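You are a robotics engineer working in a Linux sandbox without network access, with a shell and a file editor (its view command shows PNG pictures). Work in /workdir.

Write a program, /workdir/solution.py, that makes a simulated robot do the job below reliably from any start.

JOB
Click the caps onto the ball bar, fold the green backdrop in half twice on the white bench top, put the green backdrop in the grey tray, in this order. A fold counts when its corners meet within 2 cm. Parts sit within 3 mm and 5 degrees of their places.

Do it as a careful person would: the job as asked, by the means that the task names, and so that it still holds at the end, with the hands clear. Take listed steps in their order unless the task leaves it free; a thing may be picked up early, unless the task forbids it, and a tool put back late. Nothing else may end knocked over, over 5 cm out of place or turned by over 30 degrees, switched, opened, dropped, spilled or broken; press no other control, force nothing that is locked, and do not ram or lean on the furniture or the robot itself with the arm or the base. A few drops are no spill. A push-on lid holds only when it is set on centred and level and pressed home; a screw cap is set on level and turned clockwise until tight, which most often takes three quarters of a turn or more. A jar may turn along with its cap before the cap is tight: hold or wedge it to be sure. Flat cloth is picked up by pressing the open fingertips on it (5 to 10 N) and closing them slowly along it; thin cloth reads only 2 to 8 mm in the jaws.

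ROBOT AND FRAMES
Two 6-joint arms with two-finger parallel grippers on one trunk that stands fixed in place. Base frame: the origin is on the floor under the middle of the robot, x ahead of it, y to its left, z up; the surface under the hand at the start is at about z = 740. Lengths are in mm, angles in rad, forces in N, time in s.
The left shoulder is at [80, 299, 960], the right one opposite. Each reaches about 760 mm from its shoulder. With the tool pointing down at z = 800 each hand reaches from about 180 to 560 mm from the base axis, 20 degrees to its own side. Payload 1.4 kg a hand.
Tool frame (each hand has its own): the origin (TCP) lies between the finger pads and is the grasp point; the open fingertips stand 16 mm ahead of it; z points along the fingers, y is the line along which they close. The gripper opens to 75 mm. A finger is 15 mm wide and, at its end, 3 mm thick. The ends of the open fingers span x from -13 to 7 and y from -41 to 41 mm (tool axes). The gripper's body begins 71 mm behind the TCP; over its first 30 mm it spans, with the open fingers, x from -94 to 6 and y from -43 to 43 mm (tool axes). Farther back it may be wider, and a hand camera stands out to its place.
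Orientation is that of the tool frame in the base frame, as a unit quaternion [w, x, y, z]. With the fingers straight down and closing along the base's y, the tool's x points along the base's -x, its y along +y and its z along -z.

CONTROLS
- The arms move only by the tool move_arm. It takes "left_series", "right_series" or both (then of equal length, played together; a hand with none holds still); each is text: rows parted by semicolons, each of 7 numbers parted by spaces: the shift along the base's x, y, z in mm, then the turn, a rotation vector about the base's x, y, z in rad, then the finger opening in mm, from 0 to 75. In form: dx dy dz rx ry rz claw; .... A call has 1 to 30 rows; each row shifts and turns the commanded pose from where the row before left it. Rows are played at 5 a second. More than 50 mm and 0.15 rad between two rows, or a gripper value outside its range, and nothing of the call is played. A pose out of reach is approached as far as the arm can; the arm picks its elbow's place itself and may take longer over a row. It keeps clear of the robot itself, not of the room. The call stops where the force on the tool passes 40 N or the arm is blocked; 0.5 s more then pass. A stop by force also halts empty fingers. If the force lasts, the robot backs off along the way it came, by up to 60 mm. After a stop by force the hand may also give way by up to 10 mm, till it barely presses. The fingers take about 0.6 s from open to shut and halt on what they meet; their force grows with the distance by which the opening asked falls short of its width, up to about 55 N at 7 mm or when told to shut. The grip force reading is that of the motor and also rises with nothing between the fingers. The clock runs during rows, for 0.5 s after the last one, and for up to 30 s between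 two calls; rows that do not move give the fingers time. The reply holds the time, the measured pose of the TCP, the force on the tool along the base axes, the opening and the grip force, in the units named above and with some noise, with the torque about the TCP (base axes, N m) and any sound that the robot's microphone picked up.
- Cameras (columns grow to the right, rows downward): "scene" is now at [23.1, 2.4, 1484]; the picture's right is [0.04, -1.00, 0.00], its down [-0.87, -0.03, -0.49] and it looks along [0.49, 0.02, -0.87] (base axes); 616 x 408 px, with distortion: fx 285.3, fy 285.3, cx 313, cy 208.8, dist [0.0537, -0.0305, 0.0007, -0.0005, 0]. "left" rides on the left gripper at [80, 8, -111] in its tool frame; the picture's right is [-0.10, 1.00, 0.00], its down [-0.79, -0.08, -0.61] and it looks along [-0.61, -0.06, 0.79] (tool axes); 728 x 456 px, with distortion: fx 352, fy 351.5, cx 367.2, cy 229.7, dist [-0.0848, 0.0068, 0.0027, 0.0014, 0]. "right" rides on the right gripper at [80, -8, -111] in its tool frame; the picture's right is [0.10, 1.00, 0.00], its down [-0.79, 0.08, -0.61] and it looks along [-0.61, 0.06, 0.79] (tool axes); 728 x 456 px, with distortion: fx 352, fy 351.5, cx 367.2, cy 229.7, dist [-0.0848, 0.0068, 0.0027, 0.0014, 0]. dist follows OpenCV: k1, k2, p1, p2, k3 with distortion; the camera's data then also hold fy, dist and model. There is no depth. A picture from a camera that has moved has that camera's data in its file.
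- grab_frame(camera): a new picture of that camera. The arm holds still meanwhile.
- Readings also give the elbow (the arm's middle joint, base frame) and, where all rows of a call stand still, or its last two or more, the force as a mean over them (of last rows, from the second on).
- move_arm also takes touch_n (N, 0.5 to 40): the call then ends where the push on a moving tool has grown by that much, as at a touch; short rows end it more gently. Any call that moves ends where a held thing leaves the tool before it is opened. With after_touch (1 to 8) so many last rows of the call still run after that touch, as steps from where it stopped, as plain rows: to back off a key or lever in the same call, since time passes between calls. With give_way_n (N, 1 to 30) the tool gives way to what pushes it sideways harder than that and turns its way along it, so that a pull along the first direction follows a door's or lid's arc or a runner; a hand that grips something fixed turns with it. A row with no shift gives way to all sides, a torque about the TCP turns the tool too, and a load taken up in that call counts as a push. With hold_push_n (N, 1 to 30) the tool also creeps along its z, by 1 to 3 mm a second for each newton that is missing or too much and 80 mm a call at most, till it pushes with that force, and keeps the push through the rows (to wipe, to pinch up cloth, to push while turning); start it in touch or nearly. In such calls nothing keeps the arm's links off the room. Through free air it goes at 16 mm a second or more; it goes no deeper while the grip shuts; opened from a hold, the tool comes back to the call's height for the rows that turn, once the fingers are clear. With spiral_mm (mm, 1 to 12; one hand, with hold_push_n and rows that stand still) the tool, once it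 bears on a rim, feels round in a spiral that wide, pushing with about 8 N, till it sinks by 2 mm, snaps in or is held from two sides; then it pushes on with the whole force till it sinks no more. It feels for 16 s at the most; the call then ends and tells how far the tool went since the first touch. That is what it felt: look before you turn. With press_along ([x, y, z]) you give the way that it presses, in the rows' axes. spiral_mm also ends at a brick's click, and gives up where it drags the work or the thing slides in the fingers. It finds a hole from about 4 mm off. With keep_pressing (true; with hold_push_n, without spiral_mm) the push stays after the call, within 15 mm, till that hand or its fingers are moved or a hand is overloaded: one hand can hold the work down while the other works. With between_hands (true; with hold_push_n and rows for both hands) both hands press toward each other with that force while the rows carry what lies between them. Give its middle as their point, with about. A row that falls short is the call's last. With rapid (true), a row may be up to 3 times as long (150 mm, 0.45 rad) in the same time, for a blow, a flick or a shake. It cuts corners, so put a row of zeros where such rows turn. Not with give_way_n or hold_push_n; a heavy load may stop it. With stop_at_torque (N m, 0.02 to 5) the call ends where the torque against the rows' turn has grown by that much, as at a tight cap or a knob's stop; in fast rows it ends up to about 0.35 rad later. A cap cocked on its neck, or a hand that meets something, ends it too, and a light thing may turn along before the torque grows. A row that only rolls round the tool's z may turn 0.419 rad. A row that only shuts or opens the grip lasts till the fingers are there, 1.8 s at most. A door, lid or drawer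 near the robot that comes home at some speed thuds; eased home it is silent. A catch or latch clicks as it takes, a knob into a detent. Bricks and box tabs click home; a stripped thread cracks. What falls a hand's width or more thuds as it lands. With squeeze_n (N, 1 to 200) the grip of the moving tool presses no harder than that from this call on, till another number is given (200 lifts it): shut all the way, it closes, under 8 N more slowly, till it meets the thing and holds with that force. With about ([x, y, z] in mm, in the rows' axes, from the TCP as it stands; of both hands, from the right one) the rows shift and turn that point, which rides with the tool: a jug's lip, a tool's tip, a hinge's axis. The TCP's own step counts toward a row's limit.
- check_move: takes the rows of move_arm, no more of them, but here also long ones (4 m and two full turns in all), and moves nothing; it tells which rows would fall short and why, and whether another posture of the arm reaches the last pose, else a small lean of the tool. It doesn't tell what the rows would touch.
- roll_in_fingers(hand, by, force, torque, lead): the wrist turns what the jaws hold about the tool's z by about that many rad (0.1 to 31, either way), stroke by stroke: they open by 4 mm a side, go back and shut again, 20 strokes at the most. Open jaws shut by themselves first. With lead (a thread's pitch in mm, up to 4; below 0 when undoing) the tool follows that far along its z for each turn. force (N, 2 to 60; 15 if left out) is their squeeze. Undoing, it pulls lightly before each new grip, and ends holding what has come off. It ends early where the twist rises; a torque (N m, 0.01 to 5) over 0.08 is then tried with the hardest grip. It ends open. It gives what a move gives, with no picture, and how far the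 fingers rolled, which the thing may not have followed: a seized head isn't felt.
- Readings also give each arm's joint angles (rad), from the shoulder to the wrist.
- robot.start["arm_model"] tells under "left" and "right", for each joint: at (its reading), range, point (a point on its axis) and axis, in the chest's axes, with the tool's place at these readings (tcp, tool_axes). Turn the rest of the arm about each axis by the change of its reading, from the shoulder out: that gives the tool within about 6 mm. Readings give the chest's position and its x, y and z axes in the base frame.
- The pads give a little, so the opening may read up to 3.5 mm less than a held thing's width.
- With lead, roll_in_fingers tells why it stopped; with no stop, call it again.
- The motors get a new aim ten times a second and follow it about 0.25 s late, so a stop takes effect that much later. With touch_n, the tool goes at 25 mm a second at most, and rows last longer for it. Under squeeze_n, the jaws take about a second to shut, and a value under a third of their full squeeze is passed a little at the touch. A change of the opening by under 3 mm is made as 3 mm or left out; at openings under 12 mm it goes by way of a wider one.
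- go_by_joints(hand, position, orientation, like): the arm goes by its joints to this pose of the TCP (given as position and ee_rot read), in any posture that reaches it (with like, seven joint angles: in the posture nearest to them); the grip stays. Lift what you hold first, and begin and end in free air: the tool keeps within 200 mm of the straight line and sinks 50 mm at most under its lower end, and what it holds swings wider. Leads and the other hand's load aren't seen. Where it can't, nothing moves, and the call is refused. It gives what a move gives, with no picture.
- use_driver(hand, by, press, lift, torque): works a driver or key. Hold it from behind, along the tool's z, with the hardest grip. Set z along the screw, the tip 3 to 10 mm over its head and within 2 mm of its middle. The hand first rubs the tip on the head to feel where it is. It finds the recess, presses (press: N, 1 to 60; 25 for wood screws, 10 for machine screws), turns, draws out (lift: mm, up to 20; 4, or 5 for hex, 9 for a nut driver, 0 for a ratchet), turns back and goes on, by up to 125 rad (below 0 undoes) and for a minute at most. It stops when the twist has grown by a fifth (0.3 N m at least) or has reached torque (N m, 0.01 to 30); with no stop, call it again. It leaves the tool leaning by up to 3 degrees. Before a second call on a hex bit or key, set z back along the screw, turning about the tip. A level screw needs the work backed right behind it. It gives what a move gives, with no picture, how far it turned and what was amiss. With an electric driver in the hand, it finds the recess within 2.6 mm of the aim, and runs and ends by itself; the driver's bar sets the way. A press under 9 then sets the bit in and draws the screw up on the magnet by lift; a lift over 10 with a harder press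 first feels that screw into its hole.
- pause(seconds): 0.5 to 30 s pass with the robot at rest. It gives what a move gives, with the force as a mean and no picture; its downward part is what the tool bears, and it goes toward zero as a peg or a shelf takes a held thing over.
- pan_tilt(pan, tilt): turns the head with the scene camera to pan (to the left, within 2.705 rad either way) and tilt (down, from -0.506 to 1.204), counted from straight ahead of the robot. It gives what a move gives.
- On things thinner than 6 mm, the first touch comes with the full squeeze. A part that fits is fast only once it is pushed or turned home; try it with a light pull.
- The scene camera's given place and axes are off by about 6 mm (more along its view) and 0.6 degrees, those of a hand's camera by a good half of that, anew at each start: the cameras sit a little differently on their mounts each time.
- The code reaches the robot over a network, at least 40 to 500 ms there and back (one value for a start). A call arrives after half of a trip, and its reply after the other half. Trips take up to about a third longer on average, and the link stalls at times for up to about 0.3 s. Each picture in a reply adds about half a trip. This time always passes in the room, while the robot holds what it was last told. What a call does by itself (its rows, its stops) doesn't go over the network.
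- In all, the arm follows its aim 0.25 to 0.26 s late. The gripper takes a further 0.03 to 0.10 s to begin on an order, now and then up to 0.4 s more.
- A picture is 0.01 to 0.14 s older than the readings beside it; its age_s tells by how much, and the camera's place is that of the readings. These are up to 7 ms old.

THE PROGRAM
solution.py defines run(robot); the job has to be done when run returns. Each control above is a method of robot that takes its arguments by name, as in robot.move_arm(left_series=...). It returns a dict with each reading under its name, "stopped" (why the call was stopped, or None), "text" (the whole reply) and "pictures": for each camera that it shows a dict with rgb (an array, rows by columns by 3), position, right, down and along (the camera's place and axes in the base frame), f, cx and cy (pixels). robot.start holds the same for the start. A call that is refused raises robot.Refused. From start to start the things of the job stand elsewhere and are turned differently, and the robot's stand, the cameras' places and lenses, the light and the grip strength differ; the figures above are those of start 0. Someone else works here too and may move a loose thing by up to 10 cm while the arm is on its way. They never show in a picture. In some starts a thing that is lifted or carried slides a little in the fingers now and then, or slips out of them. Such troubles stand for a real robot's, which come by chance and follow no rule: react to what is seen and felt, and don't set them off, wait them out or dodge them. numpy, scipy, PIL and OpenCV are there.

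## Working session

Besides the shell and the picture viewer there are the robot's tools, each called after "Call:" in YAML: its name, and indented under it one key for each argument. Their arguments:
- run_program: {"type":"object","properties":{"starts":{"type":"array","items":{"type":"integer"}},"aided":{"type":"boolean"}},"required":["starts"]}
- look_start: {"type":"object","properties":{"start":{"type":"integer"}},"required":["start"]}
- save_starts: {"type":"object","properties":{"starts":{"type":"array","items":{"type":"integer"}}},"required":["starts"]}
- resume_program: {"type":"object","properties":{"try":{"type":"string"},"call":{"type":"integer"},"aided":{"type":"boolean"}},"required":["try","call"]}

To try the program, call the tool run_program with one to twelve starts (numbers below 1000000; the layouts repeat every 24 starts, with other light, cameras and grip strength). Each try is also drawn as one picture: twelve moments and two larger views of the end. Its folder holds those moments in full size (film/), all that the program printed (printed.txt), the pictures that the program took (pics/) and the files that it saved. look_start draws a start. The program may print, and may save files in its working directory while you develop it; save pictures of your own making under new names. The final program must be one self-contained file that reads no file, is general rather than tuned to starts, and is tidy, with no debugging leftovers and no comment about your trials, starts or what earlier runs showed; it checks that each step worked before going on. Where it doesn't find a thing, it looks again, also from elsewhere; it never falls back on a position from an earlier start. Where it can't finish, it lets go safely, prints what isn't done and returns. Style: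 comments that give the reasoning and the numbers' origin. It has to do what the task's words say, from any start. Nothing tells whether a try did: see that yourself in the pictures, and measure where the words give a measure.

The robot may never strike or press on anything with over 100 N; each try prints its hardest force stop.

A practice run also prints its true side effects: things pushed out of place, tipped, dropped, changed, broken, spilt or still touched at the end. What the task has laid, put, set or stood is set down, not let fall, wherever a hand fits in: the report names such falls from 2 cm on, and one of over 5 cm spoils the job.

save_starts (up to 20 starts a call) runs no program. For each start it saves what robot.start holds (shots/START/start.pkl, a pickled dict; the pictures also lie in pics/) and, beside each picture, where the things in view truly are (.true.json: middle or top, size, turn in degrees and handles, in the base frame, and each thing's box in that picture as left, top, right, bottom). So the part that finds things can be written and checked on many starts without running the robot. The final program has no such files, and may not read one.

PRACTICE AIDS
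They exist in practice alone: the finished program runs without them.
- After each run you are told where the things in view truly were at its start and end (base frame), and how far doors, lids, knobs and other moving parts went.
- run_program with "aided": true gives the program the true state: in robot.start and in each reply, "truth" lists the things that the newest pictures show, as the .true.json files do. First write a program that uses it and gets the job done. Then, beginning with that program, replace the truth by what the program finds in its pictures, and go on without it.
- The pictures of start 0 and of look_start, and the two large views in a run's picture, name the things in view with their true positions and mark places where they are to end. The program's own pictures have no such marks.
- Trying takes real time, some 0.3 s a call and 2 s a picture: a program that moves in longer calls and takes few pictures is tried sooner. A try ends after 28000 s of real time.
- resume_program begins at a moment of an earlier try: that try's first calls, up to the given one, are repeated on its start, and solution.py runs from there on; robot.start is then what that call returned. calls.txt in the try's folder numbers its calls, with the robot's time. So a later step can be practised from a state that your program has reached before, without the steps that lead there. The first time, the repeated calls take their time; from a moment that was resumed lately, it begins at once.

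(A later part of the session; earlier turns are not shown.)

Call:
run_program:
  starts: [121,123,125,126,127,130,140,141,142,143,96,104]
  aided: true

```text
start 121: the program ran to its end; ended at 711 s after 420 calls; force stops 1, the hardest at 40 N; side effects: none; picture: runs/208_start121/film.png
truly, at the start (base frame, mm): sphere cap middle [388.0, 440.0, 759.0], turned -104.0 degrees; sphere cap middle [473.0, 442.0, 759.0], turned -176.0 degrees; sphere cap middle [641.0, 232.0, 759.0], turned 90.0 degrees; sphere cap middle [644.0, 425.0, 759.0], turned -149.0 degrees; green backdrop middle [479.0, 13.0, 741.0], its own corners [[302.0, 180.0, 741.0], [352.0, -196.0, 741.0], [657.0, -154.0, 741.0], [604.0, 221.0, 742.0]], 99% lying open; white bench top top [548.0, -295.0, 740.0], turned -90.0 degrees; tray top [464.0, -370.0, 744.0], turned -88.0 degrees; ball bar middle [433.0, 290.0, 771.0], turned -90.0 degrees
truly, at the end (base frame, mm): sphere cap middle [468.0, 290.0, 783.0], turned -74.0 degrees; sphere cap middle [538.0, 290.0, 783.0], turned -22.0 degrees; sphere cap middle [328.0, 290.0, 783.0], turned -138.0 degrees; sphere cap middle [398.0, 290.0, 783.0], turned -93.0 degrees; green backdrop middle [442.0, -398.0, 749.0], its own corners [[519.0, -301.0, 745.0], [514.0, -323.0, 753.0], [513.0, -311.0, 749.0], [519.0, -304.0, 747.0]], 26% lying open; white bench top top [548.0, -295.0, 740.0], turned -90.0 degrees; tray top [464.0, -369.0, 744.0], turned -88.0 degrees; ball bar middle [433.0, 290.0, 771.0], turned -90.0 degrees; grey tray middle [464.0, -369.0, 752.0], turned -88.0 degrees; hexagon post middle [401.0, -546.0, 776.0], turned -90.0 degrees

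start 123: the program ran to its end; ended at 671 s after 372 calls; force stops 0; side effects: none; picture: runs/208_start123/film.png
truly, at the start (base frame, mm): sphere cap middle [516.0, 562.0, 759.0], turned -4.0 degrees; sphere cap middle [274.0, 516.0, 759.0], turned 90.0 degrees; sphere cap middle [376.0, 471.0, 759.0], turned 172.0 degrees; sphere cap middle [659.0, 474.0, 759.0], turned 48.0 degrees; green backdrop middle [440.0, 135.0, 741.0], its own corners [[278.0, 316.0, 741.0], [296.0, -63.0, 741.0], [604.0, -47.0, 741.0], [582.0, 331.0, 742.0]], 98% lying open; white bench top top [548.0, -195.0, 740.0], turned -90.0 degrees; tray top [536.0, -239.0, 744.0], turned -91.0 degrees; ball bar middle [433.0, 390.0, 771.0], turned -90.0 degrees; grey tray middle [536.0, -239.0, 752.0], turned -91.0 degrees
truly, at the end (base frame, mm): sphere cap middle [398.0, 390.0, 783.0], turned 73.0 degrees; sphere cap middle [538.0, 390.0, 783.0], turned -115.0 degrees; sphere cap middle [468.0, 390.0, 783.0], turned 88.0 degrees; sphere cap middle [328.0, 390.0, 783.0], turned 73.0 degrees; green backdrop middle [516.0, -270.0, 749.0], its own corners [[592.0, -189.0, 745.0], [600.0, -190.0, 752.0], [599.0, -177.0, 753.0], [594.0, -193.0, 747.0]], 25% lying open; white bench top top [548.0, -195.0, 740.0], turned -90.0 degrees; tray top [536.0, -239.0, 744.0], turned -91.0 degrees; hexagon post middle [401.0, -446.0, 776.0], turned -90.0 degrees; hexagon post middle [459.0, -446.0, 776.0], turned -90.0 degrees; ball bar middle [433.0, 390.0, 771.0], turned -90.0 degrees; hexagon post middle [517.0, -446.0, 776.0], turned -90.0 degrees; hexagon post middle [401.0, -504.0, 776.0], turned -90.0 degrees; hexagon post middle [459.0, -504.0, 776.0], turned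 -90.0 degrees; grey tray middle [536.0, -239.0, 752.0], turned -91.0 degrees; hexagon post middle [575.0, -446.0, 776.0], turned -90.0 degrees; hexagon post middle [517.0, -504.0, 776.0], turned -90.0 degrees

start 125: the program ran to its end; ended at 505 s after 290 calls; force stops 0; side effects: none; picture: runs/208_start125/film.png
truly, at the start (base frame, mm): sphere cap middle [363.0, 367.0, 759.0], turned -75.0 degrees; sphere cap middle [568.0, 369.0, 759.0], turned -92.0 degrees; sphere cap middle [272.0, 385.0, 759.0], turned 87.0 degrees; sphere cap middle [395.0, 459.0, 759.0], turned -61.0 degrees; green backdrop middle [439.0, 30.0, 741.0], its own corners [[249.0, 182.0, 741.0], [330.0, -189.0, 741.0], [631.0, -122.0, 741.0], [546.0, 247.0, 742.0]], 99% lying open; white bench top top [498.0, -295.0, 740.0], turned -90.0 degrees; tray top [395.0, -358.0, 744.0], turned -84.0 degrees; ball bar middle [383.0, 290.0, 771.0], turned -90.0 degrees
truly, at the end (base frame, mm): sphere cap middle [418.0, 290.0, 783.0], turned -74.0 degrees; sphere cap middle [278.0, 290.0, 783.0], turned -91.0 degrees; sphere cap middle [488.0, 290.0, 783.0], turned 105.0 degrees; sphere cap middle [348.0, 290.0, 783.0], turned 120.0 degrees; green backdrop middle [378.0, -370.0, 748.0], its own corners [[448.0, -269.0, 745.0], [447.0, -286.0, 753.0], [442.0, -276.0, 749.0], [447.0, -272.0, 747.0]], 26% lying open; white bench top top [498.0, -295.0, 740.0], turned -90.0 degrees; tray top [395.0, -358.0, 744.0], turned -84.0 degrees; ball bar middle [383.0, 290.0, 771.0], turned -90.0 degrees; grey tray middle [395.0, -358.0, 752.0], turned -84.0 degrees

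start 126: the program ran to its end; ended at 626 s after 353 calls; force stops 0; side effects: none; picture: runs/208_start126/film.png
truly, at the start (base frame, mm): sphere cap middle [308.0, 458.0, 759.0], turned -95.0 degrees; sphere cap middle [675.0, 287.0, 759.0], turned 16.0 degrees; sphere cap middle [237.0, 379.0, 759.0], turned 15.0 degrees; sphere cap middle [537.0, 457.0, 759.0], turned 102.0 degrees; green backdrop middle [433.0, 23.0, 741.0], its own corners [[256.0, 190.0, 741.0], [307.0, -187.0, 741.0], [612.0, -144.0, 741.0], [558.0, 231.0, 742.0]], 99% lying open; white bench top top [498.0, -295.0, 740.0], turned -90.0 degrees; tray top [404.0, -333.0, 744.0], turned -86.0 degrees; ball bar middle [383.0, 290.0, 771.0], turned -90.0 degrees; grey tray middle [404.0, -333.0, 752.0], turned -86.0 degrees
truly, at the end (base frame, mm): sphere cap middle [418.0, 290.0, 783.0], turned 98.0 degrees; sphere cap middle [278.0, 290.0, 783.0], turned 128.0 degrees; sphere cap middle [488.0, 290.0, 783.0], turned 86.0 degrees; sphere cap middle [348.0, 290.0, 783.0], turned 119.0 degrees; green backdrop middle [389.0, -366.0, 749.0], its own corners [[455.0, -269.0, 745.0], [462.0, -279.0, 754.0], [459.0, -269.0, 753.0], [456.0, -273.0, 747.0]], 25% lying open; white bench top top [498.0, -295.0, 740.0], turned -90.0 degrees; tray top [404.0, -333.0, 744.0], turned -86.0 degrees; ball bar middle [383.0, 290.0, 771.0], turned -90.0 degrees; grey tray middle [404.0, -333.0, 752.0], turned -86.0 degrees

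start 127: the program ran to its end; ended at 1070 s after 630 calls; force stops 10, the hardest at 40 N; side effects: none; picture: runs/208_start127/film.png
truly, at the start (base frame, mm): sphere cap middle [369.0, 407.0, 759.0], turned 150.0 degrees; sphere cap middle [671.0, 347.0, 759.0], turned -40.0 degrees; sphere cap middle [475.0, 358.0, 759.0], turned -75.0 degrees; sphere cap middle [601.0, 382.0, 759.0], turned -87.0 degrees; green backdrop middle [534.0, 26.0, 741.0], its own corners [[373.0, 208.0, 741.0], [389.0, -171.0, 741.0], [697.0, -156.0, 741.0], [677.0, 222.0, 742.0]], 99% lying open; white bench top top [598.0, -295.0, 740.0], turned -90.0 degrees; tray top [553.0, -377.0, 744.0], turned -87.0 degrees; ball bar middle [483.0, 290.0, 771.0], turned -90.0 degrees
truly, at the end (base frame, mm): sphere cap middle [588.0, 290.0, 783.0], turned -106.0 degrees; sphere cap middle [518.0, 290.0, 783.0], turned 60.0 degrees; sphere cap middle [448.0, 290.0, 783.0], turned -105.0 degrees; sphere cap middle [378.0, 290.0, 783.0], turned -98.0 degrees; green backdrop middle [530.0, -409.0, 749.0], its own corners [[576.0, -302.0, 745.0], [582.0, -309.0, 753.0], [579.0, -301.0, 750.0], [577.0, -306.0, 747.0]], 25% lying open; white bench top top [598.0, -295.0, 740.0], turned -90.0 degrees; tray top [556.0, -381.0, 744.0], turned -86.0 degrees; ball bar middle [483.0, 290.0, 771.0], turned -90.0 degrees; grey tray middle [556.0, -381.0, 752.0], turned -86.0 degrees

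start 130: the program ran to its end; ended at 641 s after 365 calls; force stops 0; side effects: none; picture: runs/208_start130/film.png
truly, at the start (base frame, mm): sphere cap middle [613.0, 347.0, 759.0], turned -86.0 degrees; sphere cap middle [408.0, 371.0, 759.0], turned -10.0 degrees; sphere cap middle [248.0, 357.0, 759.0], turned 78.0 degrees; sphere cap middle [350.0, 429.0, 759.0], turned 177.0 degrees; green backdrop middle [444.0, 21.0, 741.0], its own corners [[277.0, 197.0, 741.0], [306.0, -181.0, 741.0], [613.0, -156.0, 741.0], [580.0, 221.0, 742.0]], 99% lying open; white bench top top [498.0, -295.0, 740.0], turned -90.0 degrees; tray top [436.0, -350.0, 744.0], turned -103.0 degrees; ball bar middle [383.0, 290.0, 771.0], turned -90.0 degrees
truly, at the end (base frame, mm): sphere cap middle [348.0, 290.0, 783.0], turned -129.0 degrees; sphere cap middle [278.0, 290.0, 783.0], turned -107.0 degrees; sphere cap middle [488.0, 290.0, 783.0], turned 124.0 degrees; sphere cap middle [418.0, 290.0, 783.0], turned -110.0 degrees; green backdrop middle [401.0, -378.0, 750.0], its own corners [[483.0, -295.0, 745.0], [486.0, -304.0, 754.0], [484.0, -294.0, 750.0], [482.0, -298.0, 747.0]], 25% lying open; white bench top top [498.0, -295.0, 740.0], turned -90.0 degrees; tray top [436.0, -350.0, 744.0], turned -103.0 degrees; ball bar middle [383.0, 290.0, 771.0], turned -90.0 degrees; grey tray middle [436.0, -350.0, 752.0], turned -103.0 degrees

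start 140: the program ran to its end; ended at 757 s after 385 calls; force stops 0; side effects: none; picture: runs/208_start140/film.png
truly, at the start (base frame, mm): sphere cap middle [320.0, 382.0, 759.0], turned -110.0 degrees; sphere cap middle [403.0, 364.0, 759.0], turned -147.0 degrees; sphere cap middle [569.0, 369.0, 759.0], turned 33.0 degrees; sphere cap middle [496.0, 410.0, 759.0], turned -72.0 degrees; green backdrop middle [529.0, 22.0, 741.0], its own corners [[353.0, 189.0, 741.0], [402.0, -187.0, 741.0], [707.0, -145.0, 741.0], [654.0, 229.0, 742.0]], 99% lying open; white bench top top [548.0, -295.0, 740.0], turned -90.0 degrees; tray top [511.0, -373.0, 744.0], turned -92.0 degrees; ball bar middle [433.0, 290.0, 771.0], turned -90.0 degrees
truly, at the end (base frame, mm): sphere cap middle [538.0, 290.0, 783.0], turned -98.0 degrees; sphere cap middle [468.0, 290.0, 783.0], turned -115.0 degrees; sphere cap middle [328.0, 290.0, 783.0], turned -105.0 degrees; sphere cap middle [398.0, 290.0, 783.0], turned -75.0 degrees; green backdrop middle [491.0, -396.0, 749.0], its own corners [[568.0, -311.0, 745.0], [566.0, -309.0, 753.0], [564.0, -300.0, 752.0], [568.0, -315.0, 747.0]], 25% lying open; white bench top top [548.0, -295.0, 740.0], turned -90.0 degrees; tray top [511.0, -373.0, 744.0], turned -92.0 degrees; ball bar middle [433.0, 290.0, 771.0], turned -90.0 degrees; grey tray middle [511.0, -373.0, 752.0], turned -92.0 degrees

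start 141: the program ran to its end; ended at 638 s after 373 calls; force stops 0; side effects: none; picture: runs/208_start141/film.png
truly, at the start (base frame, mm): sphere cap middle [370.0, 455.0, 759.0], turned -120.0 degrees; sphere cap middle [619.0, 414.0, 759.0], turned 10.0 degrees; sphere cap middle [451.0, 467.0, 759.0], turned 89.0 degrees; sphere cap middle [574.0, 498.0, 759.0], turned 10.0 degrees; green backdrop middle [548.0, 82.0, 741.0], its own corners [[397.0, 273.0, 741.0], [393.0, -107.0, 741.0], [701.0, -109.0, 741.0], [702.0, 269.0, 742.0]], 99% lying open; white bench top top [598.0, -245.0, 740.0], turned -90.0 degrees; tray top [559.0, -289.0, 744.0], turned -78.0 degrees; ball bar middle [483.0, 340.0, 771.0], turned -90.0 degrees
truly, at the end (base frame, mm): sphere cap middle [588.0, 340.0, 783.0], turned -100.0 degrees; sphere cap middle [378.0, 340.0, 783.0], turned 136.0 degrees; sphere cap middle [518.0, 340.0, 783.0], turned -96.0 degrees; sphere cap middle [448.0, 340.0, 783.0], turned 75.0 degrees; green backdrop middle [539.0, -320.0, 749.0], its own corners [[574.0, -209.0, 745.0], [584.0, -216.0, 753.0], [578.0, -206.0, 750.0], [575.0, -212.0, 747.0]], 25% lying open; white bench top top [598.0, -245.0, 740.0], turned -90.0 degrees; tray top [559.0, -289.0, 744.0], turned -78.0 degrees; ball bar middle [483.0, 340.0, 771.0], turned -90.0 degrees; hexagon post middle [451.0, -496.0, 776.0], turned -90.0 degrees; grey tray middle [559.0, -289.0, 752.0], turned -78.0 degrees; hexagon post middle [509.0, -496.0, 776.0], turned -90.0 degrees

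start 142: the program ran to its end; ended at 803 s after 422 calls; force stops 0; side effects: none; picture: runs/208_start142/film.png
truly, at the start (base frame, mm): sphere cap middle [537.0, 354.0, 759.0], turned -4.0 degrees; sphere cap middle [519.0, 467.0, 759.0], turned 0.0 degrees; sphere cap middle [398.0, 358.0, 759.0], turned -22.0 degrees; sphere cap middle [747.0, 352.0, 759.0], turned 144.0 degrees; green backdrop middle [540.0, 39.0, 741.0], its own corners [[379.0, 221.0, 741.0], [396.0, -159.0, 741.0], [703.0, -143.0, 741.0], [683.0, 235.0, 742.0]], 99% lying open; white bench top top [598.0, -295.0, 740.0], turned -90.0 degrees; tray top [598.0, -346.0, 744.0], turned -97.0 degrees; ball bar middle [483.0, 290.0, 771.0], turned -90.0 degrees
truly, at the end (base frame, mm): sphere cap middle [588.0, 290.0, 783.0], turned -96.0 degrees; sphere cap middle [518.0, 290.0, 783.0], turned -77.0 degrees; sphere cap middle [448.0, 290.0, 783.0], turned -127.0 degrees; sphere cap middle [378.0, 290.0, 783.0], turned -59.0 degrees; green backdrop middle [553.0, -376.0, 750.0], its own corners [[631.0, -289.0, 745.0], [634.0, -295.0, 753.0], [633.0, -287.0, 751.0], [631.0, -292.0, 748.0]], 24% lying open; white bench top top [598.0, -295.0, 740.0], turned -90.0 degrees; tray top [598.0, -346.0, 744.0], turned -97.0 degrees; ball bar middle [483.0, 290.0, 771.0], turned -90.0 degrees

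start 143: the program ran to its end; ended at 583 s after 332 calls; force stops 0; side effects: none; picture: runs/208_start143/film.png
truly, at the start (base frame, mm): sphere cap middle [336.0, 365.0, 759.0], turned 175.0 degrees; sphere cap middle [380.0, 443.0, 759.0], turned 52.0 degrees; sphere cap middle [415.0, 368.0, 759.0], turned -154.0 degrees; sphere cap middle [703.0, 337.0, 759.0], turned 179.0 degrees; green backdrop middle [485.0, 37.0, 741.0], its own corners [[307.0, 203.0, 741.0], [360.0, -173.0, 741.0], [665.0, -129.0, 741.0], [609.0, 245.0, 742.0]], 99% lying open; white bench top top [598.0, -295.0, 740.0], turned -90.0 degrees; tray top [508.0, -344.0, 744.0], turned -82.0 degrees; ball bar middle [483.0, 290.0, 771.0], turned -90.0 degrees; red reject bin middle [60.0, 661.0, 1010.0], turned 0.0 degrees
truly, at the end (base frame, mm): sphere cap middle [448.0, 290.0, 783.0], turned -76.0 degrees; sphere cap middle [588.0, 290.0, 783.0], turned 109.0 degrees; sphere cap middle [518.0, 290.0, 783.0], turned -116.0 degrees; sphere cap middle [378.0, 290.0, 783.0], turned -91.0 degrees; green backdrop middle [488.0, -373.0, 748.0], its own corners [[550.0, -273.0, 745.0], [554.0, -278.0, 752.0], [553.0, -274.0, 750.0], [550.0, -277.0, 747.0]], 25% lying open; white bench top top [598.0, -295.0, 740.0], turned -90.0 degrees; tray top [508.0, -344.0, 744.0], turned -82.0 degrees; ball bar middle [483.0, 290.0, 771.0], turned -90.0 degrees; grey tray middle [508.0, -344.0, 752.0], turned -82.0 degrees

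start 96: the program ran to its end; ended at 360 s after 195 calls; force stops 0; side effects: none; picture: runs/208_start96/film.png
truly, at the start (base frame, mm): sphere cap middle [653.0, 451.0, 759.0], turned -31.0 degrees; sphere cap middle [361.0, 394.0, 759.0], turned 169.0 degrees; sphere cap middle [281.0, 362.0, 759.0], turned -144.0 degrees; sphere cap middle [476.0, 379.0, 759.0], turned 149.0 degrees; green backdrop middle [440.0, 44.0, 741.0], its own corners [[278.0, 225.0, 741.0], [296.0, -154.0, 741.0], [604.0, -137.0, 741.0], [582.0, 241.0, 742.0]], 98% lying open; white bench top top [498.0, -295.0, 740.0], turned -90.0 degrees; tray top [412.0, -342.0, 744.0], turned -90.0 degrees; ball bar middle [383.0, 290.0, 771.0], turned -90.0 degrees
truly, at the end (base frame, mm): sphere cap middle [653.0, 451.0, 759.0], turned -31.0 degrees; sphere cap middle [361.0, 394.0, 759.0], turned 169.0 degrees; sphere cap middle [281.0, 362.0, 759.0], turned -144.0 degrees; sphere cap middle [476.0, 379.0, 759.0], turned 149.0 degrees; green backdrop middle [388.0, -376.0, 749.0], its own corners [[453.0, -279.0, 745.0], [452.0, -282.0, 753.0], [448.0, -273.0, 750.0], [454.0, -284.0, 747.0]], 25% lying open; white bench top top [498.0, -295.0, 740.0], turned -90.0 degrees; tray top [412.0, -342.0, 744.0], turned -90.0 degrees; ball bar middle [383.0, 290.0, 771.0], turned -90.0 degrees; grey tray middle [412.0, -342.0, 752.0], turned -90.0 degrees

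start 104: the program ran to its end; ended at 318 s after 182 calls; force stops 0; side effects: none; picture: runs/208_start104/film.png
truly, at the start (base frame, mm): sphere cap middle [396.0, 356.0, 759.0], turned -61.0 degrees; sphere cap middle [517.0, 349.0, 759.0], turned 155.0 degrees; sphere cap middle [564.0, 278.0, 759.0], turned 156.0 degrees; sphere cap middle [723.0, 272.0, 759.0], turned 1.0 degrees; green backdrop middle [544.0, -51.0, 741.0], its own corners [[375.0, 124.0, 741.0], [408.0, -254.0, 741.0], [714.0, -226.0, 741.0], [679.0, 150.0, 742.0]], 99% lying open; white bench top top [648.0, -395.0, 740.0], turned -90.0 degrees; tray top [537.0, -461.0, 744.0], turned -85.0 degrees; ball bar middle [533.0, 190.0, 771.0], turned -90.0 degrees; red reject bin middle [110.0, 561.0, 1010.0], turned 0.0 degrees
truly, at the end (base frame, mm): sphere cap middle [396.0, 356.0, 759.0], turned -61.0 degrees; sphere cap middle [517.0, 349.0, 759.0], turned 155.0 degrees; sphere cap middle [564.0, 278.0, 759.0], turned 156.0 degrees; sphere cap middle [723.0, 272.0, 759.0], turned 1.0 degrees; green backdrop middle [520.0, -493.0, 750.0], its own corners [[587.0, -402.0, 745.0], [601.0, -408.0, 752.0], [600.0, -395.0, 748.0], [600.0, -423.0, 746.0]], 25% lying open; white bench top top [648.0, -395.0, 740.0], turned -90.0 degrees; tray top [537.0, -461.0, 744.0], turned -85.0 degrees; ball bar middle [533.0, 190.0, 771.0], turned -90.0 degrees; red reject bin middle [110.0, 561.0, 1010.0], turned 0.0 degrees
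```

```bash
cd /workdir; python3 sum.py 208; for s in runs/208_start*/; do echo $s $(grep -h "  way\|Tdown" $s/log.txt | cut -c1-170); done
```

```text
96: F1x3[1,-3,2][1,2,2] L0 b40.7x1 w4.1 | -3,-1,8 -3,8,6 1,-3,2=12/19 | b54.7 w8.4 | -1,-3,8 -5,6,5 1,-4,2=12/39 | -1,-3,8 -5,6,5 1,-5,2=12/38
104: F1x3[14,-8,1][0,-3,2] L0 b40.6x2 w3.6 | 14,-2,8 14,14,3 14,-11,1=25/27 | b53.5 w7.6 | 14,-6,7 13,7,3 13,-21,1=28/38
121: REPLY 207.6 ['stopped in row 2 (left hand): the force on the tool pass | STOPPED stopped in row 2 (left hand): the force on the tool passed its | F1x4[0,-3,2][1,2,2] L0 b40.0x3 w6.2 | -4,-9,9 -5,-6,5 -1,-3,2=13/16 | b55.6 w7.8 | -5,-22,8 -6,-10,4 0,-3,2=23/32
123: F1x3[3,-3,2][0,1,2] L8 b41.1x3 w3.0 | 4,-3,8 5,11,9 2,-5,2=17/31 | b53.7 w8.5 | 8,-1,7 7,12,8 2,-4,2=17/41
125: F1x3[0,-3,2][1,2,1] L0 b39.9x1 w5.5 | -6,-7,8 -7,-3,4 -1,-3,2=12/15 | b54.7 w5.9 | -1,-17,8 -6,-7,4 -1,-3,2=18/31
126: F1x4[1,-3,2][1,2,1] L0 b40.8x1 w3.6 | 8,-2,12 4,6,7 1,-4,2=14/20 | b54.8 w8.2 | 7,-10,9 4,0,8 1,-4,2=15/34
127: F1x3[0,-3,2][2,1,1] L0 b40.6x3 w3.9 | 4,-8,9 4,2,6 0,-5,2=12/21 | b54.5 w8.5 | 6,-7,8 3,1,5 1,-4,2=12/36 | REPLY 942.6 ['stopped in row 4 (right hand): the force on the tool pas | STOPPED stopped in row 4 (right hand): the force on the tool passed it | 6,-7,8 3,1,5 1,-4,2=12/36 | REPLY 955.3 ['stopped in row 8 (right hand): the 
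130: F1x3[0,-3,2][1,2,1] L0 b39.6x3 w4.1 | 3,-6,10 1,2,5 0,-3,2=12/18 | b54.5 w8.4 | 3,-9,9 1,1,5 -1,-3,2=13/41 | 3,-9,9 1,1,5 -1,-3,2=13/40
140: F1x3[0,-3,2][1,1,1] L0 b40.8x2 w4.0 | -3,-1,9 -5,12,8 0,-2,2=16/33 | b54.4 w9.9 | -2,2,8 -4,11,7 0,-4,2=16/30
141: F1x3[0,-3,2][1,2,1] L0 b40.4x1 w4.2 | 5,-4,8 5,3,3 0,-4,2=10/21 | b54.4 w8.6 | 10,-7,8 4,3,5 1,-3,2=14/29
142: F1x3[1,-3,2][0,1,2] L0 b40.1x1 w4.0 | 3,-6,9 2,2,5 1,-3,2=11/19 | b52.6 w6.9 | 3,-6,8 2,2,6 0,-3,3=10/37
143: F1x3[0,-2,2][1,2,1] L0 b40.4x1 w6.1 | 3,-2,9 3,0,6 0,-2,2=9/17 | b53.6 w8.2 | 4,-5,7 3,-1,5 0,-4,2=9/28
runs/208_start104/ way -21 [5, 0] [5, 0] [5, 16] [5, 55] [5, 55] [5, 55] [5, 55] [5, 5] Tdown [586, -403, 745] [[14, -5, 6], [13, 8, 4], [14, -20, 1]] MAX 28 top 789.0
runs/208_start121/ way -21 [5, 0] [5, 0] [5, 16] [5, 55] [5, 55] [5, 55] [5, 55] [5, 5] Tdown [519, -302, 745] [[-4, -21, 8], [-6, -10, 4], [-1, -2, 2]] MAX 22 top 786.0
runs/208_start123/ way -21 [5, 0] [5, 0] [7, 16] [17, 35] [11, 43] [11, 55] [7, 55] [5, 5] Tdown [592, -189, 745] [[8, -1, 7], [7, 12, 8], [2, -4, 2]] MAX 17 top 790.0
runs/208_start125/ way -21 [5, 0] [5, 0] [5, 16] [5, 55] [5, 55] [5, 55] [5, 55] [5, 5] Tdown [448, -270, 745] [[-1, -16, 8], [-6, -6, 4], [-1, -3, 2]] MAX 17 top 784.0
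runs/208_start126/ way -21 [5, 0] [5, 0] [5, 16] [5, 55] [5, 55] [5, 55] [5, 55] [5, 5] Tdown [455, -269, 745] [[7, -10, 9], [4, 0, 8], [0, -4, 2]] MAX 15 top 790.0
runs/208_start127/ way -21 [5, 0] [5, 0] [5, 16] [9, 55] [5, 55] [5, 55] [5, 55] [5, 5] Tdown [574, -299, 745] [[6, -7, 8], [3, 1, 5], [1, -4, 2]] MAX 12 top 789.0
runs/208_start130/ way -21 [5, 0] [5, 0] [5, 16] [9, 47] [5, 55] [5, 55] [5, 55] [5, 5] Tdown [483, -296, 745] [[3, -9, 9], [1, 1, 5], [-1, -3, 2]] MAX 13 top 786.0
runs/208_start140/ way -21 [5, 0] [5, 0] [5, 16] [11, 55] [5, 55] [5, 55] [5, 55] [5, 5] Tdown [568, -311, 745] [[-2, 3, 8], [-4, 12, 7], [0, -4, 2]] MAX 17 top 790.0
runs/208_start141/ way -21 [5, 0] [5, 0] [5, 16] [11, 51] [5, 55] [5, 55] [5, 55] [5, 5] Tdown [574, -209, 745] [[10, -7, 7], [4, 3, 4], [1, -3, 2]] MAX 14 top 790.0
runs/208_start142/ way -44 [5, 0] [5, 0] [7, 16] [17, 31] [21, 47] [15, 51] [13, 51] [7, 5] Tdown [631, -289, 745] [[3, -6, 8], [2, 2, 6], [0, -3, 3]] MAX 10 top 792.0
runs/208_start143/ way -21 [5, 0] [5, 0] [5, 16] [5, 55] [5, 55] [5, 55] [5, 55] [5, 5] Tdown [550, -274, 745] [[4, -4, 7], [3, 0, 5], [0, -3, 2]] MAX 9 top 783.0
runs/208_start96/ way -21 [5, 0] [5, 0] [5, 16] [5, 55] [5, 55] [5, 55] [5, 55] [5, 5] Tdown [453, -280, 745] [[-1, -2, 8], [-5, 6, 5], [1, -4, 2]] MAX 12 top 788.0
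```

```bash
cd /workdir; for s in runs/208_start*/; do echo $s; grep -A7 "^  pinched" $s/log.txt | grep "middle\|pinched\|tent \[" | cut -c1-150 | tr '\n' ' ' | sed 's/  middle//g; s/ \+/ /g'; echo; done
```

```text
runs/208_start104/
 pinched t 143.0 l e[-0. 2. 1.] w5.7 r e[-2. -1. -2.] w2.3 left 2.6 263.9 right -0.5 271.5 left inf 232.9 right inf 237.0 tent [523.6 125.7 767.5] [ 553.6 -230.1 768.2] [[401, 136], [420, -252], [693, -231], [658, 152]] top 778.0 
runs/208_start121/
 pinched t 527.5 l e[-2. 2. 1.] w2.1 r e[-3. 4. -1.] w6.2 left -1.0 270.6 right 1.6 272.1 left inf 230.9 right inf 236.5 tent [445.4 191.8 769.2] [ 496.2 -165.4 765.3] [[315, 186], [363, -200], [635, -160], [582, 219]] top 778.0 
runs/208_start123/
 pinched t 478.4 l e[-3. -0. 1.] w7.8 r e[-3. 0. -1.] w6.5 left 0.4 270.4 right -0.3 270.5 left inf 231.5 right inf 235.2 tent [424.9 308.6 771.1] [441.7 -42.1 769.7] [[296, 322], [309, -66], [581, -53], [564, 331]] top 780.0 
runs/208_start125/
 pinched t 349.8 l e[-2. -3. 2.] w5.9 r e[-1. 2. 2.] w5.2 left -0.6 270.9 right 0.5 271.0 left inf 231.7 right inf 236.0 tent [394. 205.6 766.1] [ 473.6 -142.2 767.7] [[260, 188], [345, -191], [610, -129], [526, 246]] top 777.0 
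runs/208_start126/
 pinched t 446.2 l e[1. 4. 1.] w6.5 r e[-1. -1. -2.] w4.7 left 0.3 271.2 right 0.2 270.9 left inf 231.4 right inf 235.6 tent [400.8 201.6 768.2] [ 452.9 -152.7 767.1] [[267, 196], [323, -189], [593, -146], [534, 234]] top 777.0 
runs/208_start127/
 pinched t 768.1 l e[-1. -1. -1.] w3.6 r e[-2. 2. -0.] w2.7 left -0.9 270.8 right 0.5 270.5 left inf 232.3 right inf 238.7 tent [520.9 204.3 766.2] [ 540.4 -150.9 766.1] [[387, 212], [406, -176], [680, -160], [659, 224]] top 775.0 
runs/208_start130/
 pinched t 445.1 l e[-1. -0. 1.] w2.0 r e[-1. -0. 1.] w2.0 left -0.4 270.5 right -0.7 272.5 left inf 231.5 right inf 235.2 tent [424.2 195.9 767.5] [ 455.9 -154.7 768. ] [[290, 202], [325, -185], [595, -159], [559, 224]] top 777.0 
runs/208_start140/
 pinched t 565.0 l e[ 3. -1. 2.] w2.3 r e[-2. 2. -1.] w5.6 left 0.9 269.2 right 1.0 272.1 left inf 232.8 right inf 235.3 tent [489.1 196. 764.8] [ 536.6 -154.5 768.5] [[355, 194], [406, -192], [675, -155], [625, 227]] top 778.0 
runs/208_start141/
 pinched t 469.8 l e[-2. -0. -3.] w2.0 r e[-2. -0. -3.] w2.0 left -2.3 270.4 right -0.7 270.8 left inf 232.8 right inf 234.8 tent [526.2 261.9 768.6] [528.5 -97. 767.1] [[396, 273], [397, -116], [667, -113], [666, 271]] top 778.0 
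runs/208_start142/
 pinched t 628.5 l e[-1. 2. 0.] w5.0 r e[-2. -0. -0.] w5.3 left 1.5 271.4 right 0.0 271.9 left inf 233.8 right inf 237.2 tent [507.3 219.3 766.8] [ 523.4 -140.4 766.3] [[376, 226], [391, -162], [665, -148], [648, 235]] top 775.0 
runs/208_start143/
 pinched t 422.1 l e[-2. 2. 1.] w5.8 r e[-4. 2. -1.] w5.4 left -0.1 269.9 right 1.2 270.7 left inf 231.9 right inf 236.5 tent [452.9 215.4 767.1] [ 508.1 -139.3 770.4] [[319, 206], [380, -177], [648, -133], [588, 246]] top 780.0 
runs/208_start96/
 pinched t 171.2 l e[-1. 3. 0.] w1.9 r e[-3. 2. 0.] w5.4 left -0.7 269.6 right 0.4 270.9 left inf 231.8 right inf 235.4 tent [423.9 222.3 769. ] [ 444.4 -134.9 767. ] [[292, 230], [312, -158], [585, -141], [562, 243]] top 777.0 
```

```bash
cd /workdir; grep -v "^  tray" runs/208_start104/log.txt | sed -n 4,22p | cut -c1-200; ls runs/208_start104/pics | grep "left.png" | tr '\n' ' '; echo; grep -n "where" -A40 runs/208_start127/log.txt | cut -c1-330 | head -44
```

```text
  TIGHT 42.16616791865775 [-25, -5, -10, 9, -47, -76, -29, -10, -11, 5, -67, -105, 12, 7, -1, -1, -47, -76] [ 0.6 -0.   2.5  0.1  1.6 -1.5] [ 0.5 -0.   2.5  0.2  1.5  1.5]
  pinch plan [541.4 -51.6   5.1] [541.4 -51.6   5.1] [-3.6  7.8  7.9] [10.   9.   7.9]
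  hover [2, 2] [(2, np.float64(2.908999275737399)), (2, np.float64(0.8512187336653951))] [True, True] [[-2, -1], [-3, 0], [-1, -1], [-2, 3]]
  press left [-2.3  0.2  1.8] [0.3 0.2 0. ] 16.2
  press right [-2.  -0.  -2.6] [-0.1  0.5  0.2] 15.6
  middle left 0.1 294.0
  middle right 1.1 302.3
  pinched t 143.0 l e[-0.  2.  1.] w5.7 r e[-2. -1. -2.] w2.3
  middle left 2.6 263.9
  middle right -0.5 271.5
  tent
  middle left inf 232.9
  middle right inf 237.0
  tent [523.6 125.7 767.5] [ 553.6 -230.1  768.2] [[401, 136], [420, -252], [693, -231], [658, 152]] top 778.0
  strip plan [390.  -61.4   0. ] [10. 10. 10. 10.] 287 [35, 35]
  hang t 152.4 l e[-1. -0. -2.] w2.1 r e[-4.  0. -5.] w2.3
  span361 [[571, 138], [592, -249]] [40, -7, -5] [9, -1, 6] top 923.0
survey 171.9 1 [468.8 -58.2  -0.2] [148. 388.] 0.95
  true0 [[530, 139], [546, -249]] [14, -8, 1] [0, -3, 2] top 754.0
000_left.png 006_left.png 010_left.png 014_left.png 018_left.png 021_left.png 026_left.png 030_left.png 036_left.png 040_left.png 045_left.png 083_left.png 094_left.png 101_left.png 104_left.png 
158:  where [-148.  451. -174.  263.  -14.  239.    8.  433.]
159-  sides right {1, 2, 3} [ 0.7  8.6 -0.1 -1.3  2.  -1.9  3.6  8.9] ['', '', '', [5, 13]]
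160-  press right [-2.4  0.2  0. ] [-0.5  0.4  0.3] 18.4
161-  bite 54.55755728063382 31
162-  slung w8.5 [524, 49, 741] [[3, -8, 9], [3, 2, 6], [0, -5, 2]] MAX 12 top 771.0
163-  way -21 [5, 0] [5, 0] [5, 16] [9, 55] [5, 55] [5, 55] [5, 55] [5, 5]
164-  Tdown [574, -299, 745] [[6, -7, 8], [3, 1, 5], [1, -4, 2]] MAX 12 top 789.0
165-  tray scene [ 551.7 -373.6    3.2] (74, 82, 99)
166-survey 935.6 2 [ 527.5 -407.5   14. ] [161.8 193.8] 0.92
167-  true0 [574, -299, 745] [[6, -7, 8], [3, 1, 5], [1, -4, 2]] MAX 12 top 776.0
168:  where [-125.   49.  -82. -157.   67.  -99.   36.   76.]
169-  sides right {3} [  3.1 -11.6   0.    0.    0.    0.   -3.7  16. ] ['', '', '', [3, 19]]
170-  sides scene {0, 2, 3} [ 0.2 -0.1 -0.2 -0.1  0.2  0.1  0.1  0. ] ['', '', '', [7, 3]]
171-  REPLY 942.6 ['stopped in row 4 (right hand): the force on the tool passed its limit at 40 N (the readings are from after the stop); the commanded pose is now the measured one'] ('left', array([-0.1, -0.2, -0.8]), [0.06, -0.24, 1.51, 0.94, 1.66, 0.07], array([ 397.5,  294.5, 1159.6])) ('right', array([-10.9,   4.2,  -1.2]),
172-STOPPED stopped in row 4 (right hand): the force on the tool passed its limit at 40 N (the readings are from after the stop); the commanded pose is now the measured one
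173-  tray scene [ 551.6 -373.5    3.2] (74, 82, 99)
174-survey 948.3 2 [ 527.4 -407.6   14. ] [161.5 194. ] 0.92
175-  true0 [574, -299, 745] [[6, -7, 8], [3, 1, 5], [1, -4, 2]] MAX 12 top 776.0
176:  where [-125.   49.  -82. -156.   67. -100.   36.   76.]
177-  sides right {3} [  4.2 -15.6   0.    0.    0.    0.   -3.4  14.6] ['', '', '', [3, 17]]
178-  sides scene {0, 2, 3} [ 0.3  0.  -0.6 -0.3 -0.  -0.  -0.   0.1] ['', '', '', [6, 3]]
179-  REPLY 955.3 ['stopped in row 8 (right hand): the force on the tool passed its limit at 40 N (the readings are from after the stop); the commanded pose is now the measured one'] ('left', array([-0.5, -0.2,  0. ]), [0.06, -0.24, 1.51, 0.94, 1.66, 0.07], array([ 397.6,  295.2, 1159.6])) ('right', array([ 1.4,  0. , -0.6]), [-
180-STOPPED stopped in row 8 (right hand): the force on the tool passed its limit at 40 N (the readings are from after the stop); the commanded pose is now the measured one
181-  tray scene [ 551.6 -373.4    3.2] (74, 82, 99)
182-survey 961.0 2 [ 527.6 -407.6   14.1] [161.5 194.1] 0.92
183-  true0 [574, -299, 745] [[6, -7, 8], [3, 1, 5], [1, -4, 2]] MAX 12 top 776.0
184:  where [-125.   49.  -82. -156.   67. -100.   36.   76.]
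185-  sides right {3} [  5.1 -19.    0.    0.    0.    0.   -2.7  11.5] ['', '', '', [4, 14]]
186-  sides scene {0, 2, 3} [ 0.2  0.  -0.6 -0.3 -0.3 -0.1 -0.2  0.1] ['', '', '', [7, 3]]
187-  REPLY 967.6 ['stopped in row 6 (right hand): the force on the tool passed its limit at 40 N (the readings are from after the stop); the commanded pose is now the measured one'] ('left', array([-0.9, -0.1, -0.6]), [0.06, -0.24, 1.51, 0.94, 1.66, 0.07], array([ 397.6,  295.1, 1159.6])) ('right', array([ 3. , -1. , -2.3]), [-
188-STOPPED stopped in row 6 (right hand): the force on the tool passed its limit at 40 N (the readings are from after the stop); the commanded pose is now the measured one
189-  tray scene [ 551.6 -373.4    3.2] (73, 82, 99)
190-survey 973.3 2 [ 527.5 -407.2   14. ] [161.7 193.6] 0.92
191-  true0 [574, -299, 745] [[6, -7, 8], [3, 1, 5], [1, -4, 2]] MAX 12 top 776.0
192:  where [-125.   49.  -82. -156.   67.  -99.   36.   77.]
193-  sides right {3} [  3.7 -13.9   0.    0.    0.    0.   -4.   17.4] ['', '', '', [3, 21]]
194-  sides scene {0, 2, 3} [ 0.2  0.1 -0.3 -0.1  0.3  0.1 -0.2 -0.2] ['', '', '', [6, 3]]
195-  REPLY 981.4 ['stopped in row 2 (right hand): the force on the tool passed its limit at 40 N (the readings are from after the stop); the commanded pose is now the measured one'] ('left', array([-1. ,  0.1, -0.1]), [0.06, -0.24, 1.51, 0.94, 1.66, 0.07], array([ 397.6,  294.6, 1159.6])) ('right', array([ 9.7, -3.2,  2.7]), [-
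196-STOPPED stopped in row 2 (right hand): the force on the tool passed its limit at 40 N (the readings are from after the stop); the commanded pose is now the measured one
197-  tray scene [ 551.6 -373.3    3.2] (73, 82, 99)
198-survey 987.1 2 [ 527.4 -407.    14.1] [161.7 193.3] 0.92
199-  true0 [574, -300, 745] [[6, -6, 8], [3, 2, 5], [1, -3, 2]] MAX 11 top 776.0
200:  where [-125.   49.  -82. -156.   67.  -98.   36.   76.]
201-  sides right {3} [  4.2 -16.    0.    0.    0.    0.   -3.5  15. ] ['', '', '', [3, 18]]
```

```bash
cd /workdir; grep -B4 -A5 "REPLY" runs/208_start121/log.txt | cut -c1-450 | head -16
```

```text
  above [ 0.1 -1.7 -0.1] 0.99999222639869
  grip [-4.3 -0.1 -0.7] 0.11758399448278126 0.425 0.9732517001514321 0.943089430894309
  grip [ 1.4 -0.1 -1.7] 0.7607546371982995 0.5487804878048781 0.9763968604871552 0.95
  over 3 True (np.float64(0.9671052631578947), np.float64(3.2702052982902203), 152) [-0.2  0.5 -2.1]
  REPLY 168.8 ['heard: snap']
survey 178.8 {3} [[395.0, 444.0, 759.0], [636.0, 423.0, 765.0], [639.0, 235.0, 759.0]] [431.3 290.4   0. ]
  inspect (array([640.3, 229.5, 757.5]), array([-0.,  1.,  0.])) (np.float32(0.763616), np.float64(1.0)) 0.8190662452881627 0.927536231884058 -0.07753623188405799
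  inspect (array([641.1, 233.5, 758.5]), array([-0.,  1.,  0.])) (np.float32(0.8138377), np.float64(1.0)) 0.7872882548690998 0.5255474452554745 -0.27753623188405796
  take [65. 16. 10.] direct 8.469306015877617 pick 8.469306015877617 11.070721266099921
  above [-0.6  0.2 -1.2] 0.9999420376400187
  REPLY 207.6 ['stopped in row 2 (left hand): the force on the tool passed its limit at 40 N (the readings are from after the stop); the commanded pose is now the measured one'] ('left', array([-2.5,  0.6,  0.9]), [-0.11, 1.35, 0.68, 0.9, 1.1, 1.45], array([632.4, 253.8, 766.8])) ('right', array([ 0.6, -1.1, -0.1]), [0.03, -0.22, 1.55, 0.94, 1.61, 0.02], array([ 396.2, -295.7, 1148.3]))
STOPPED stopped in row 2 (left hand): the force on the tool passed its limit at 40 N (the readings are from after the stop); the commanded pose is now the measured one
survey 215.7 {3} [[396.0, 444.0, 759.0], [637.0, 423.0, 765.0], [621.0, 234.0, 759.0]] [431.9 290.1   0. ]
  inspect (array([393.6, 445.5, 759.5]), array([1., 0., 0.])) (np.float32(0.8527079), np.float64(0.9894736842105263)) 0.6660204218993022 0.9803921568627451 0.12
  take [-45.   8.   1.] direct 11.721202104243192 pick 11.878956441779813 11.911984339192035
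  above [-2.2 -0.4  1.6] 0.9999976330477527
```

```bash
cd /workdir; f=$(ls runs/208_start127/pics/*scene.png | tail -1); echo $f; python3 - "$f" <<'E'
import cv2,sys,numpy as np
a=cv2.imread(sys.argv[1]);H,W=a.shape[:2]
g=(a[...,1].astype(int)-a[...,2]>30)&(a[...,1].astype(int)-a[...,0]>20);ys,xs=np.nonzero(g);cx,cy=int(np.median(xs)),int(np.median(ys))
c=cv2.resize(a[cy-57:cy+57,cx-91:cx+91],None,fx=4,fy=4,interpolation=cv2.INTER_CUBIC)
p='runs/208_start104/pics/'
cv2.imwrite('/tmp/m.png',np.vstack([np.hstack([c,cv2.imread(p+'083_left.png')]),np.hstack([cv2.imread(p+'094_left.png'),cv2.imread(p+'101_left.png')])]))
E
grep -n "def find_cloth" -A42 src/b_vision.py; sed -n 405,475p src/b_vision.py | grep -v "^$" | head -0
```

```text
runs/208_start127/pics/669_scene.png
380:def find_cloth(view, on_bench, z=CLOTH_Z):
381-    """The smallest rectangle round the largest green patch on the bench, and the share of it that
382-    the patch fills. None unless all of the patch is in view."""
383-    patches = cv2.findContours((view.green & ~view.hidden).astype(np.uint8), cv2.RETR_EXTERNAL, cv2.CHAIN_APPROX_NONE)[0]
384-    blind = grown(np.pad(view.hidden[1:-1, 1:-1], 1, constant_values=True), 2)
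385-    for pixels in sorted(patches, key=cv2.contourArea, reverse=True)[:4]:
386-        points = view.on_plane(pixels[:, 0], z)
387-        flat = points[:, :2].astype(np.float32)
388-        if on_bench(points.mean(0)) < 0 or cv2.contourArea(flat) < 70 ** 2:
389-            continue
390-        if view.sample(blind, pixels[:, 0], True).any():
391-            return None
392-        middle, size, angle = cv2.minAreaRect(flat)
393-        quarters = round(angle / 90)
394-        depth, width = size[::-1] if quarters % 2 else size
395-        return rectangle([*middle, (angle - 90 * quarters) * DEG], depth, width), cv2.contourArea(flat) / (depth * width)
396-    return None
397-
398-
399-def fit_line(points, scale):
400-    """A robust line through 2D points: a point on it, its direction and the share that fits."""
401-    middle, along = np.median(points, 0), unit(np.median(points[len(points) // 2:], 0) - np.median(points[:len(points) // 2], 0))
402-    for width in (3 * scale, scale, scale):
403-        weight = 1 / (1 + ((points - middle) @ [-along[1], along[0]] / width) ** 2)
404-        middle = weight @ points / weight.sum()
405-        along = np.linalg.svd((points - middle) * np.sqrt(weight)[:, None], full_matrices=False)[2][0]
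406-    return middle, along, np.mean(np.abs((points - middle) @ [-along[1], along[0]]) < scale)
407-
408-
409-def find_border(view, points, inward, reach):
410-    """Looks for the cloth's border within `reach` px of a row of points. Gives where it is, and which were found."""
411-    pixels = view.pixels(points)
412-    normals = unit(view.pixels(points + np.cross(inward, UP)) - pixels)[:, ::-1] * [1, -1]
413-    normals *= -np.sign(((view.pixels(points + inward) - pixels) * normals).sum(1))[:, None]
414-    found, strength = view.find_edges("green", pixels, normals, reach, view.hidden)
415-    good = (strength > 0.035) & view.sample(view.green, found - 3 * normals, False) \
416-        & (view.sample(view.field["white"], found + 3 * normals, 0) > 0.2)  # bench or tray, not an arm, beyond it
417-    return view.on_plane(found[good], points[0, 2])[:, :2], good
418-
419-
420-def crossing(first, second):
421-    """Where two 2D lines, each a point and a direction, meet."""
422-    return first[0] + first[1] * np.linalg.solve(np.c_[first[1], -second[1]], second[0] - first[0])[0]
```

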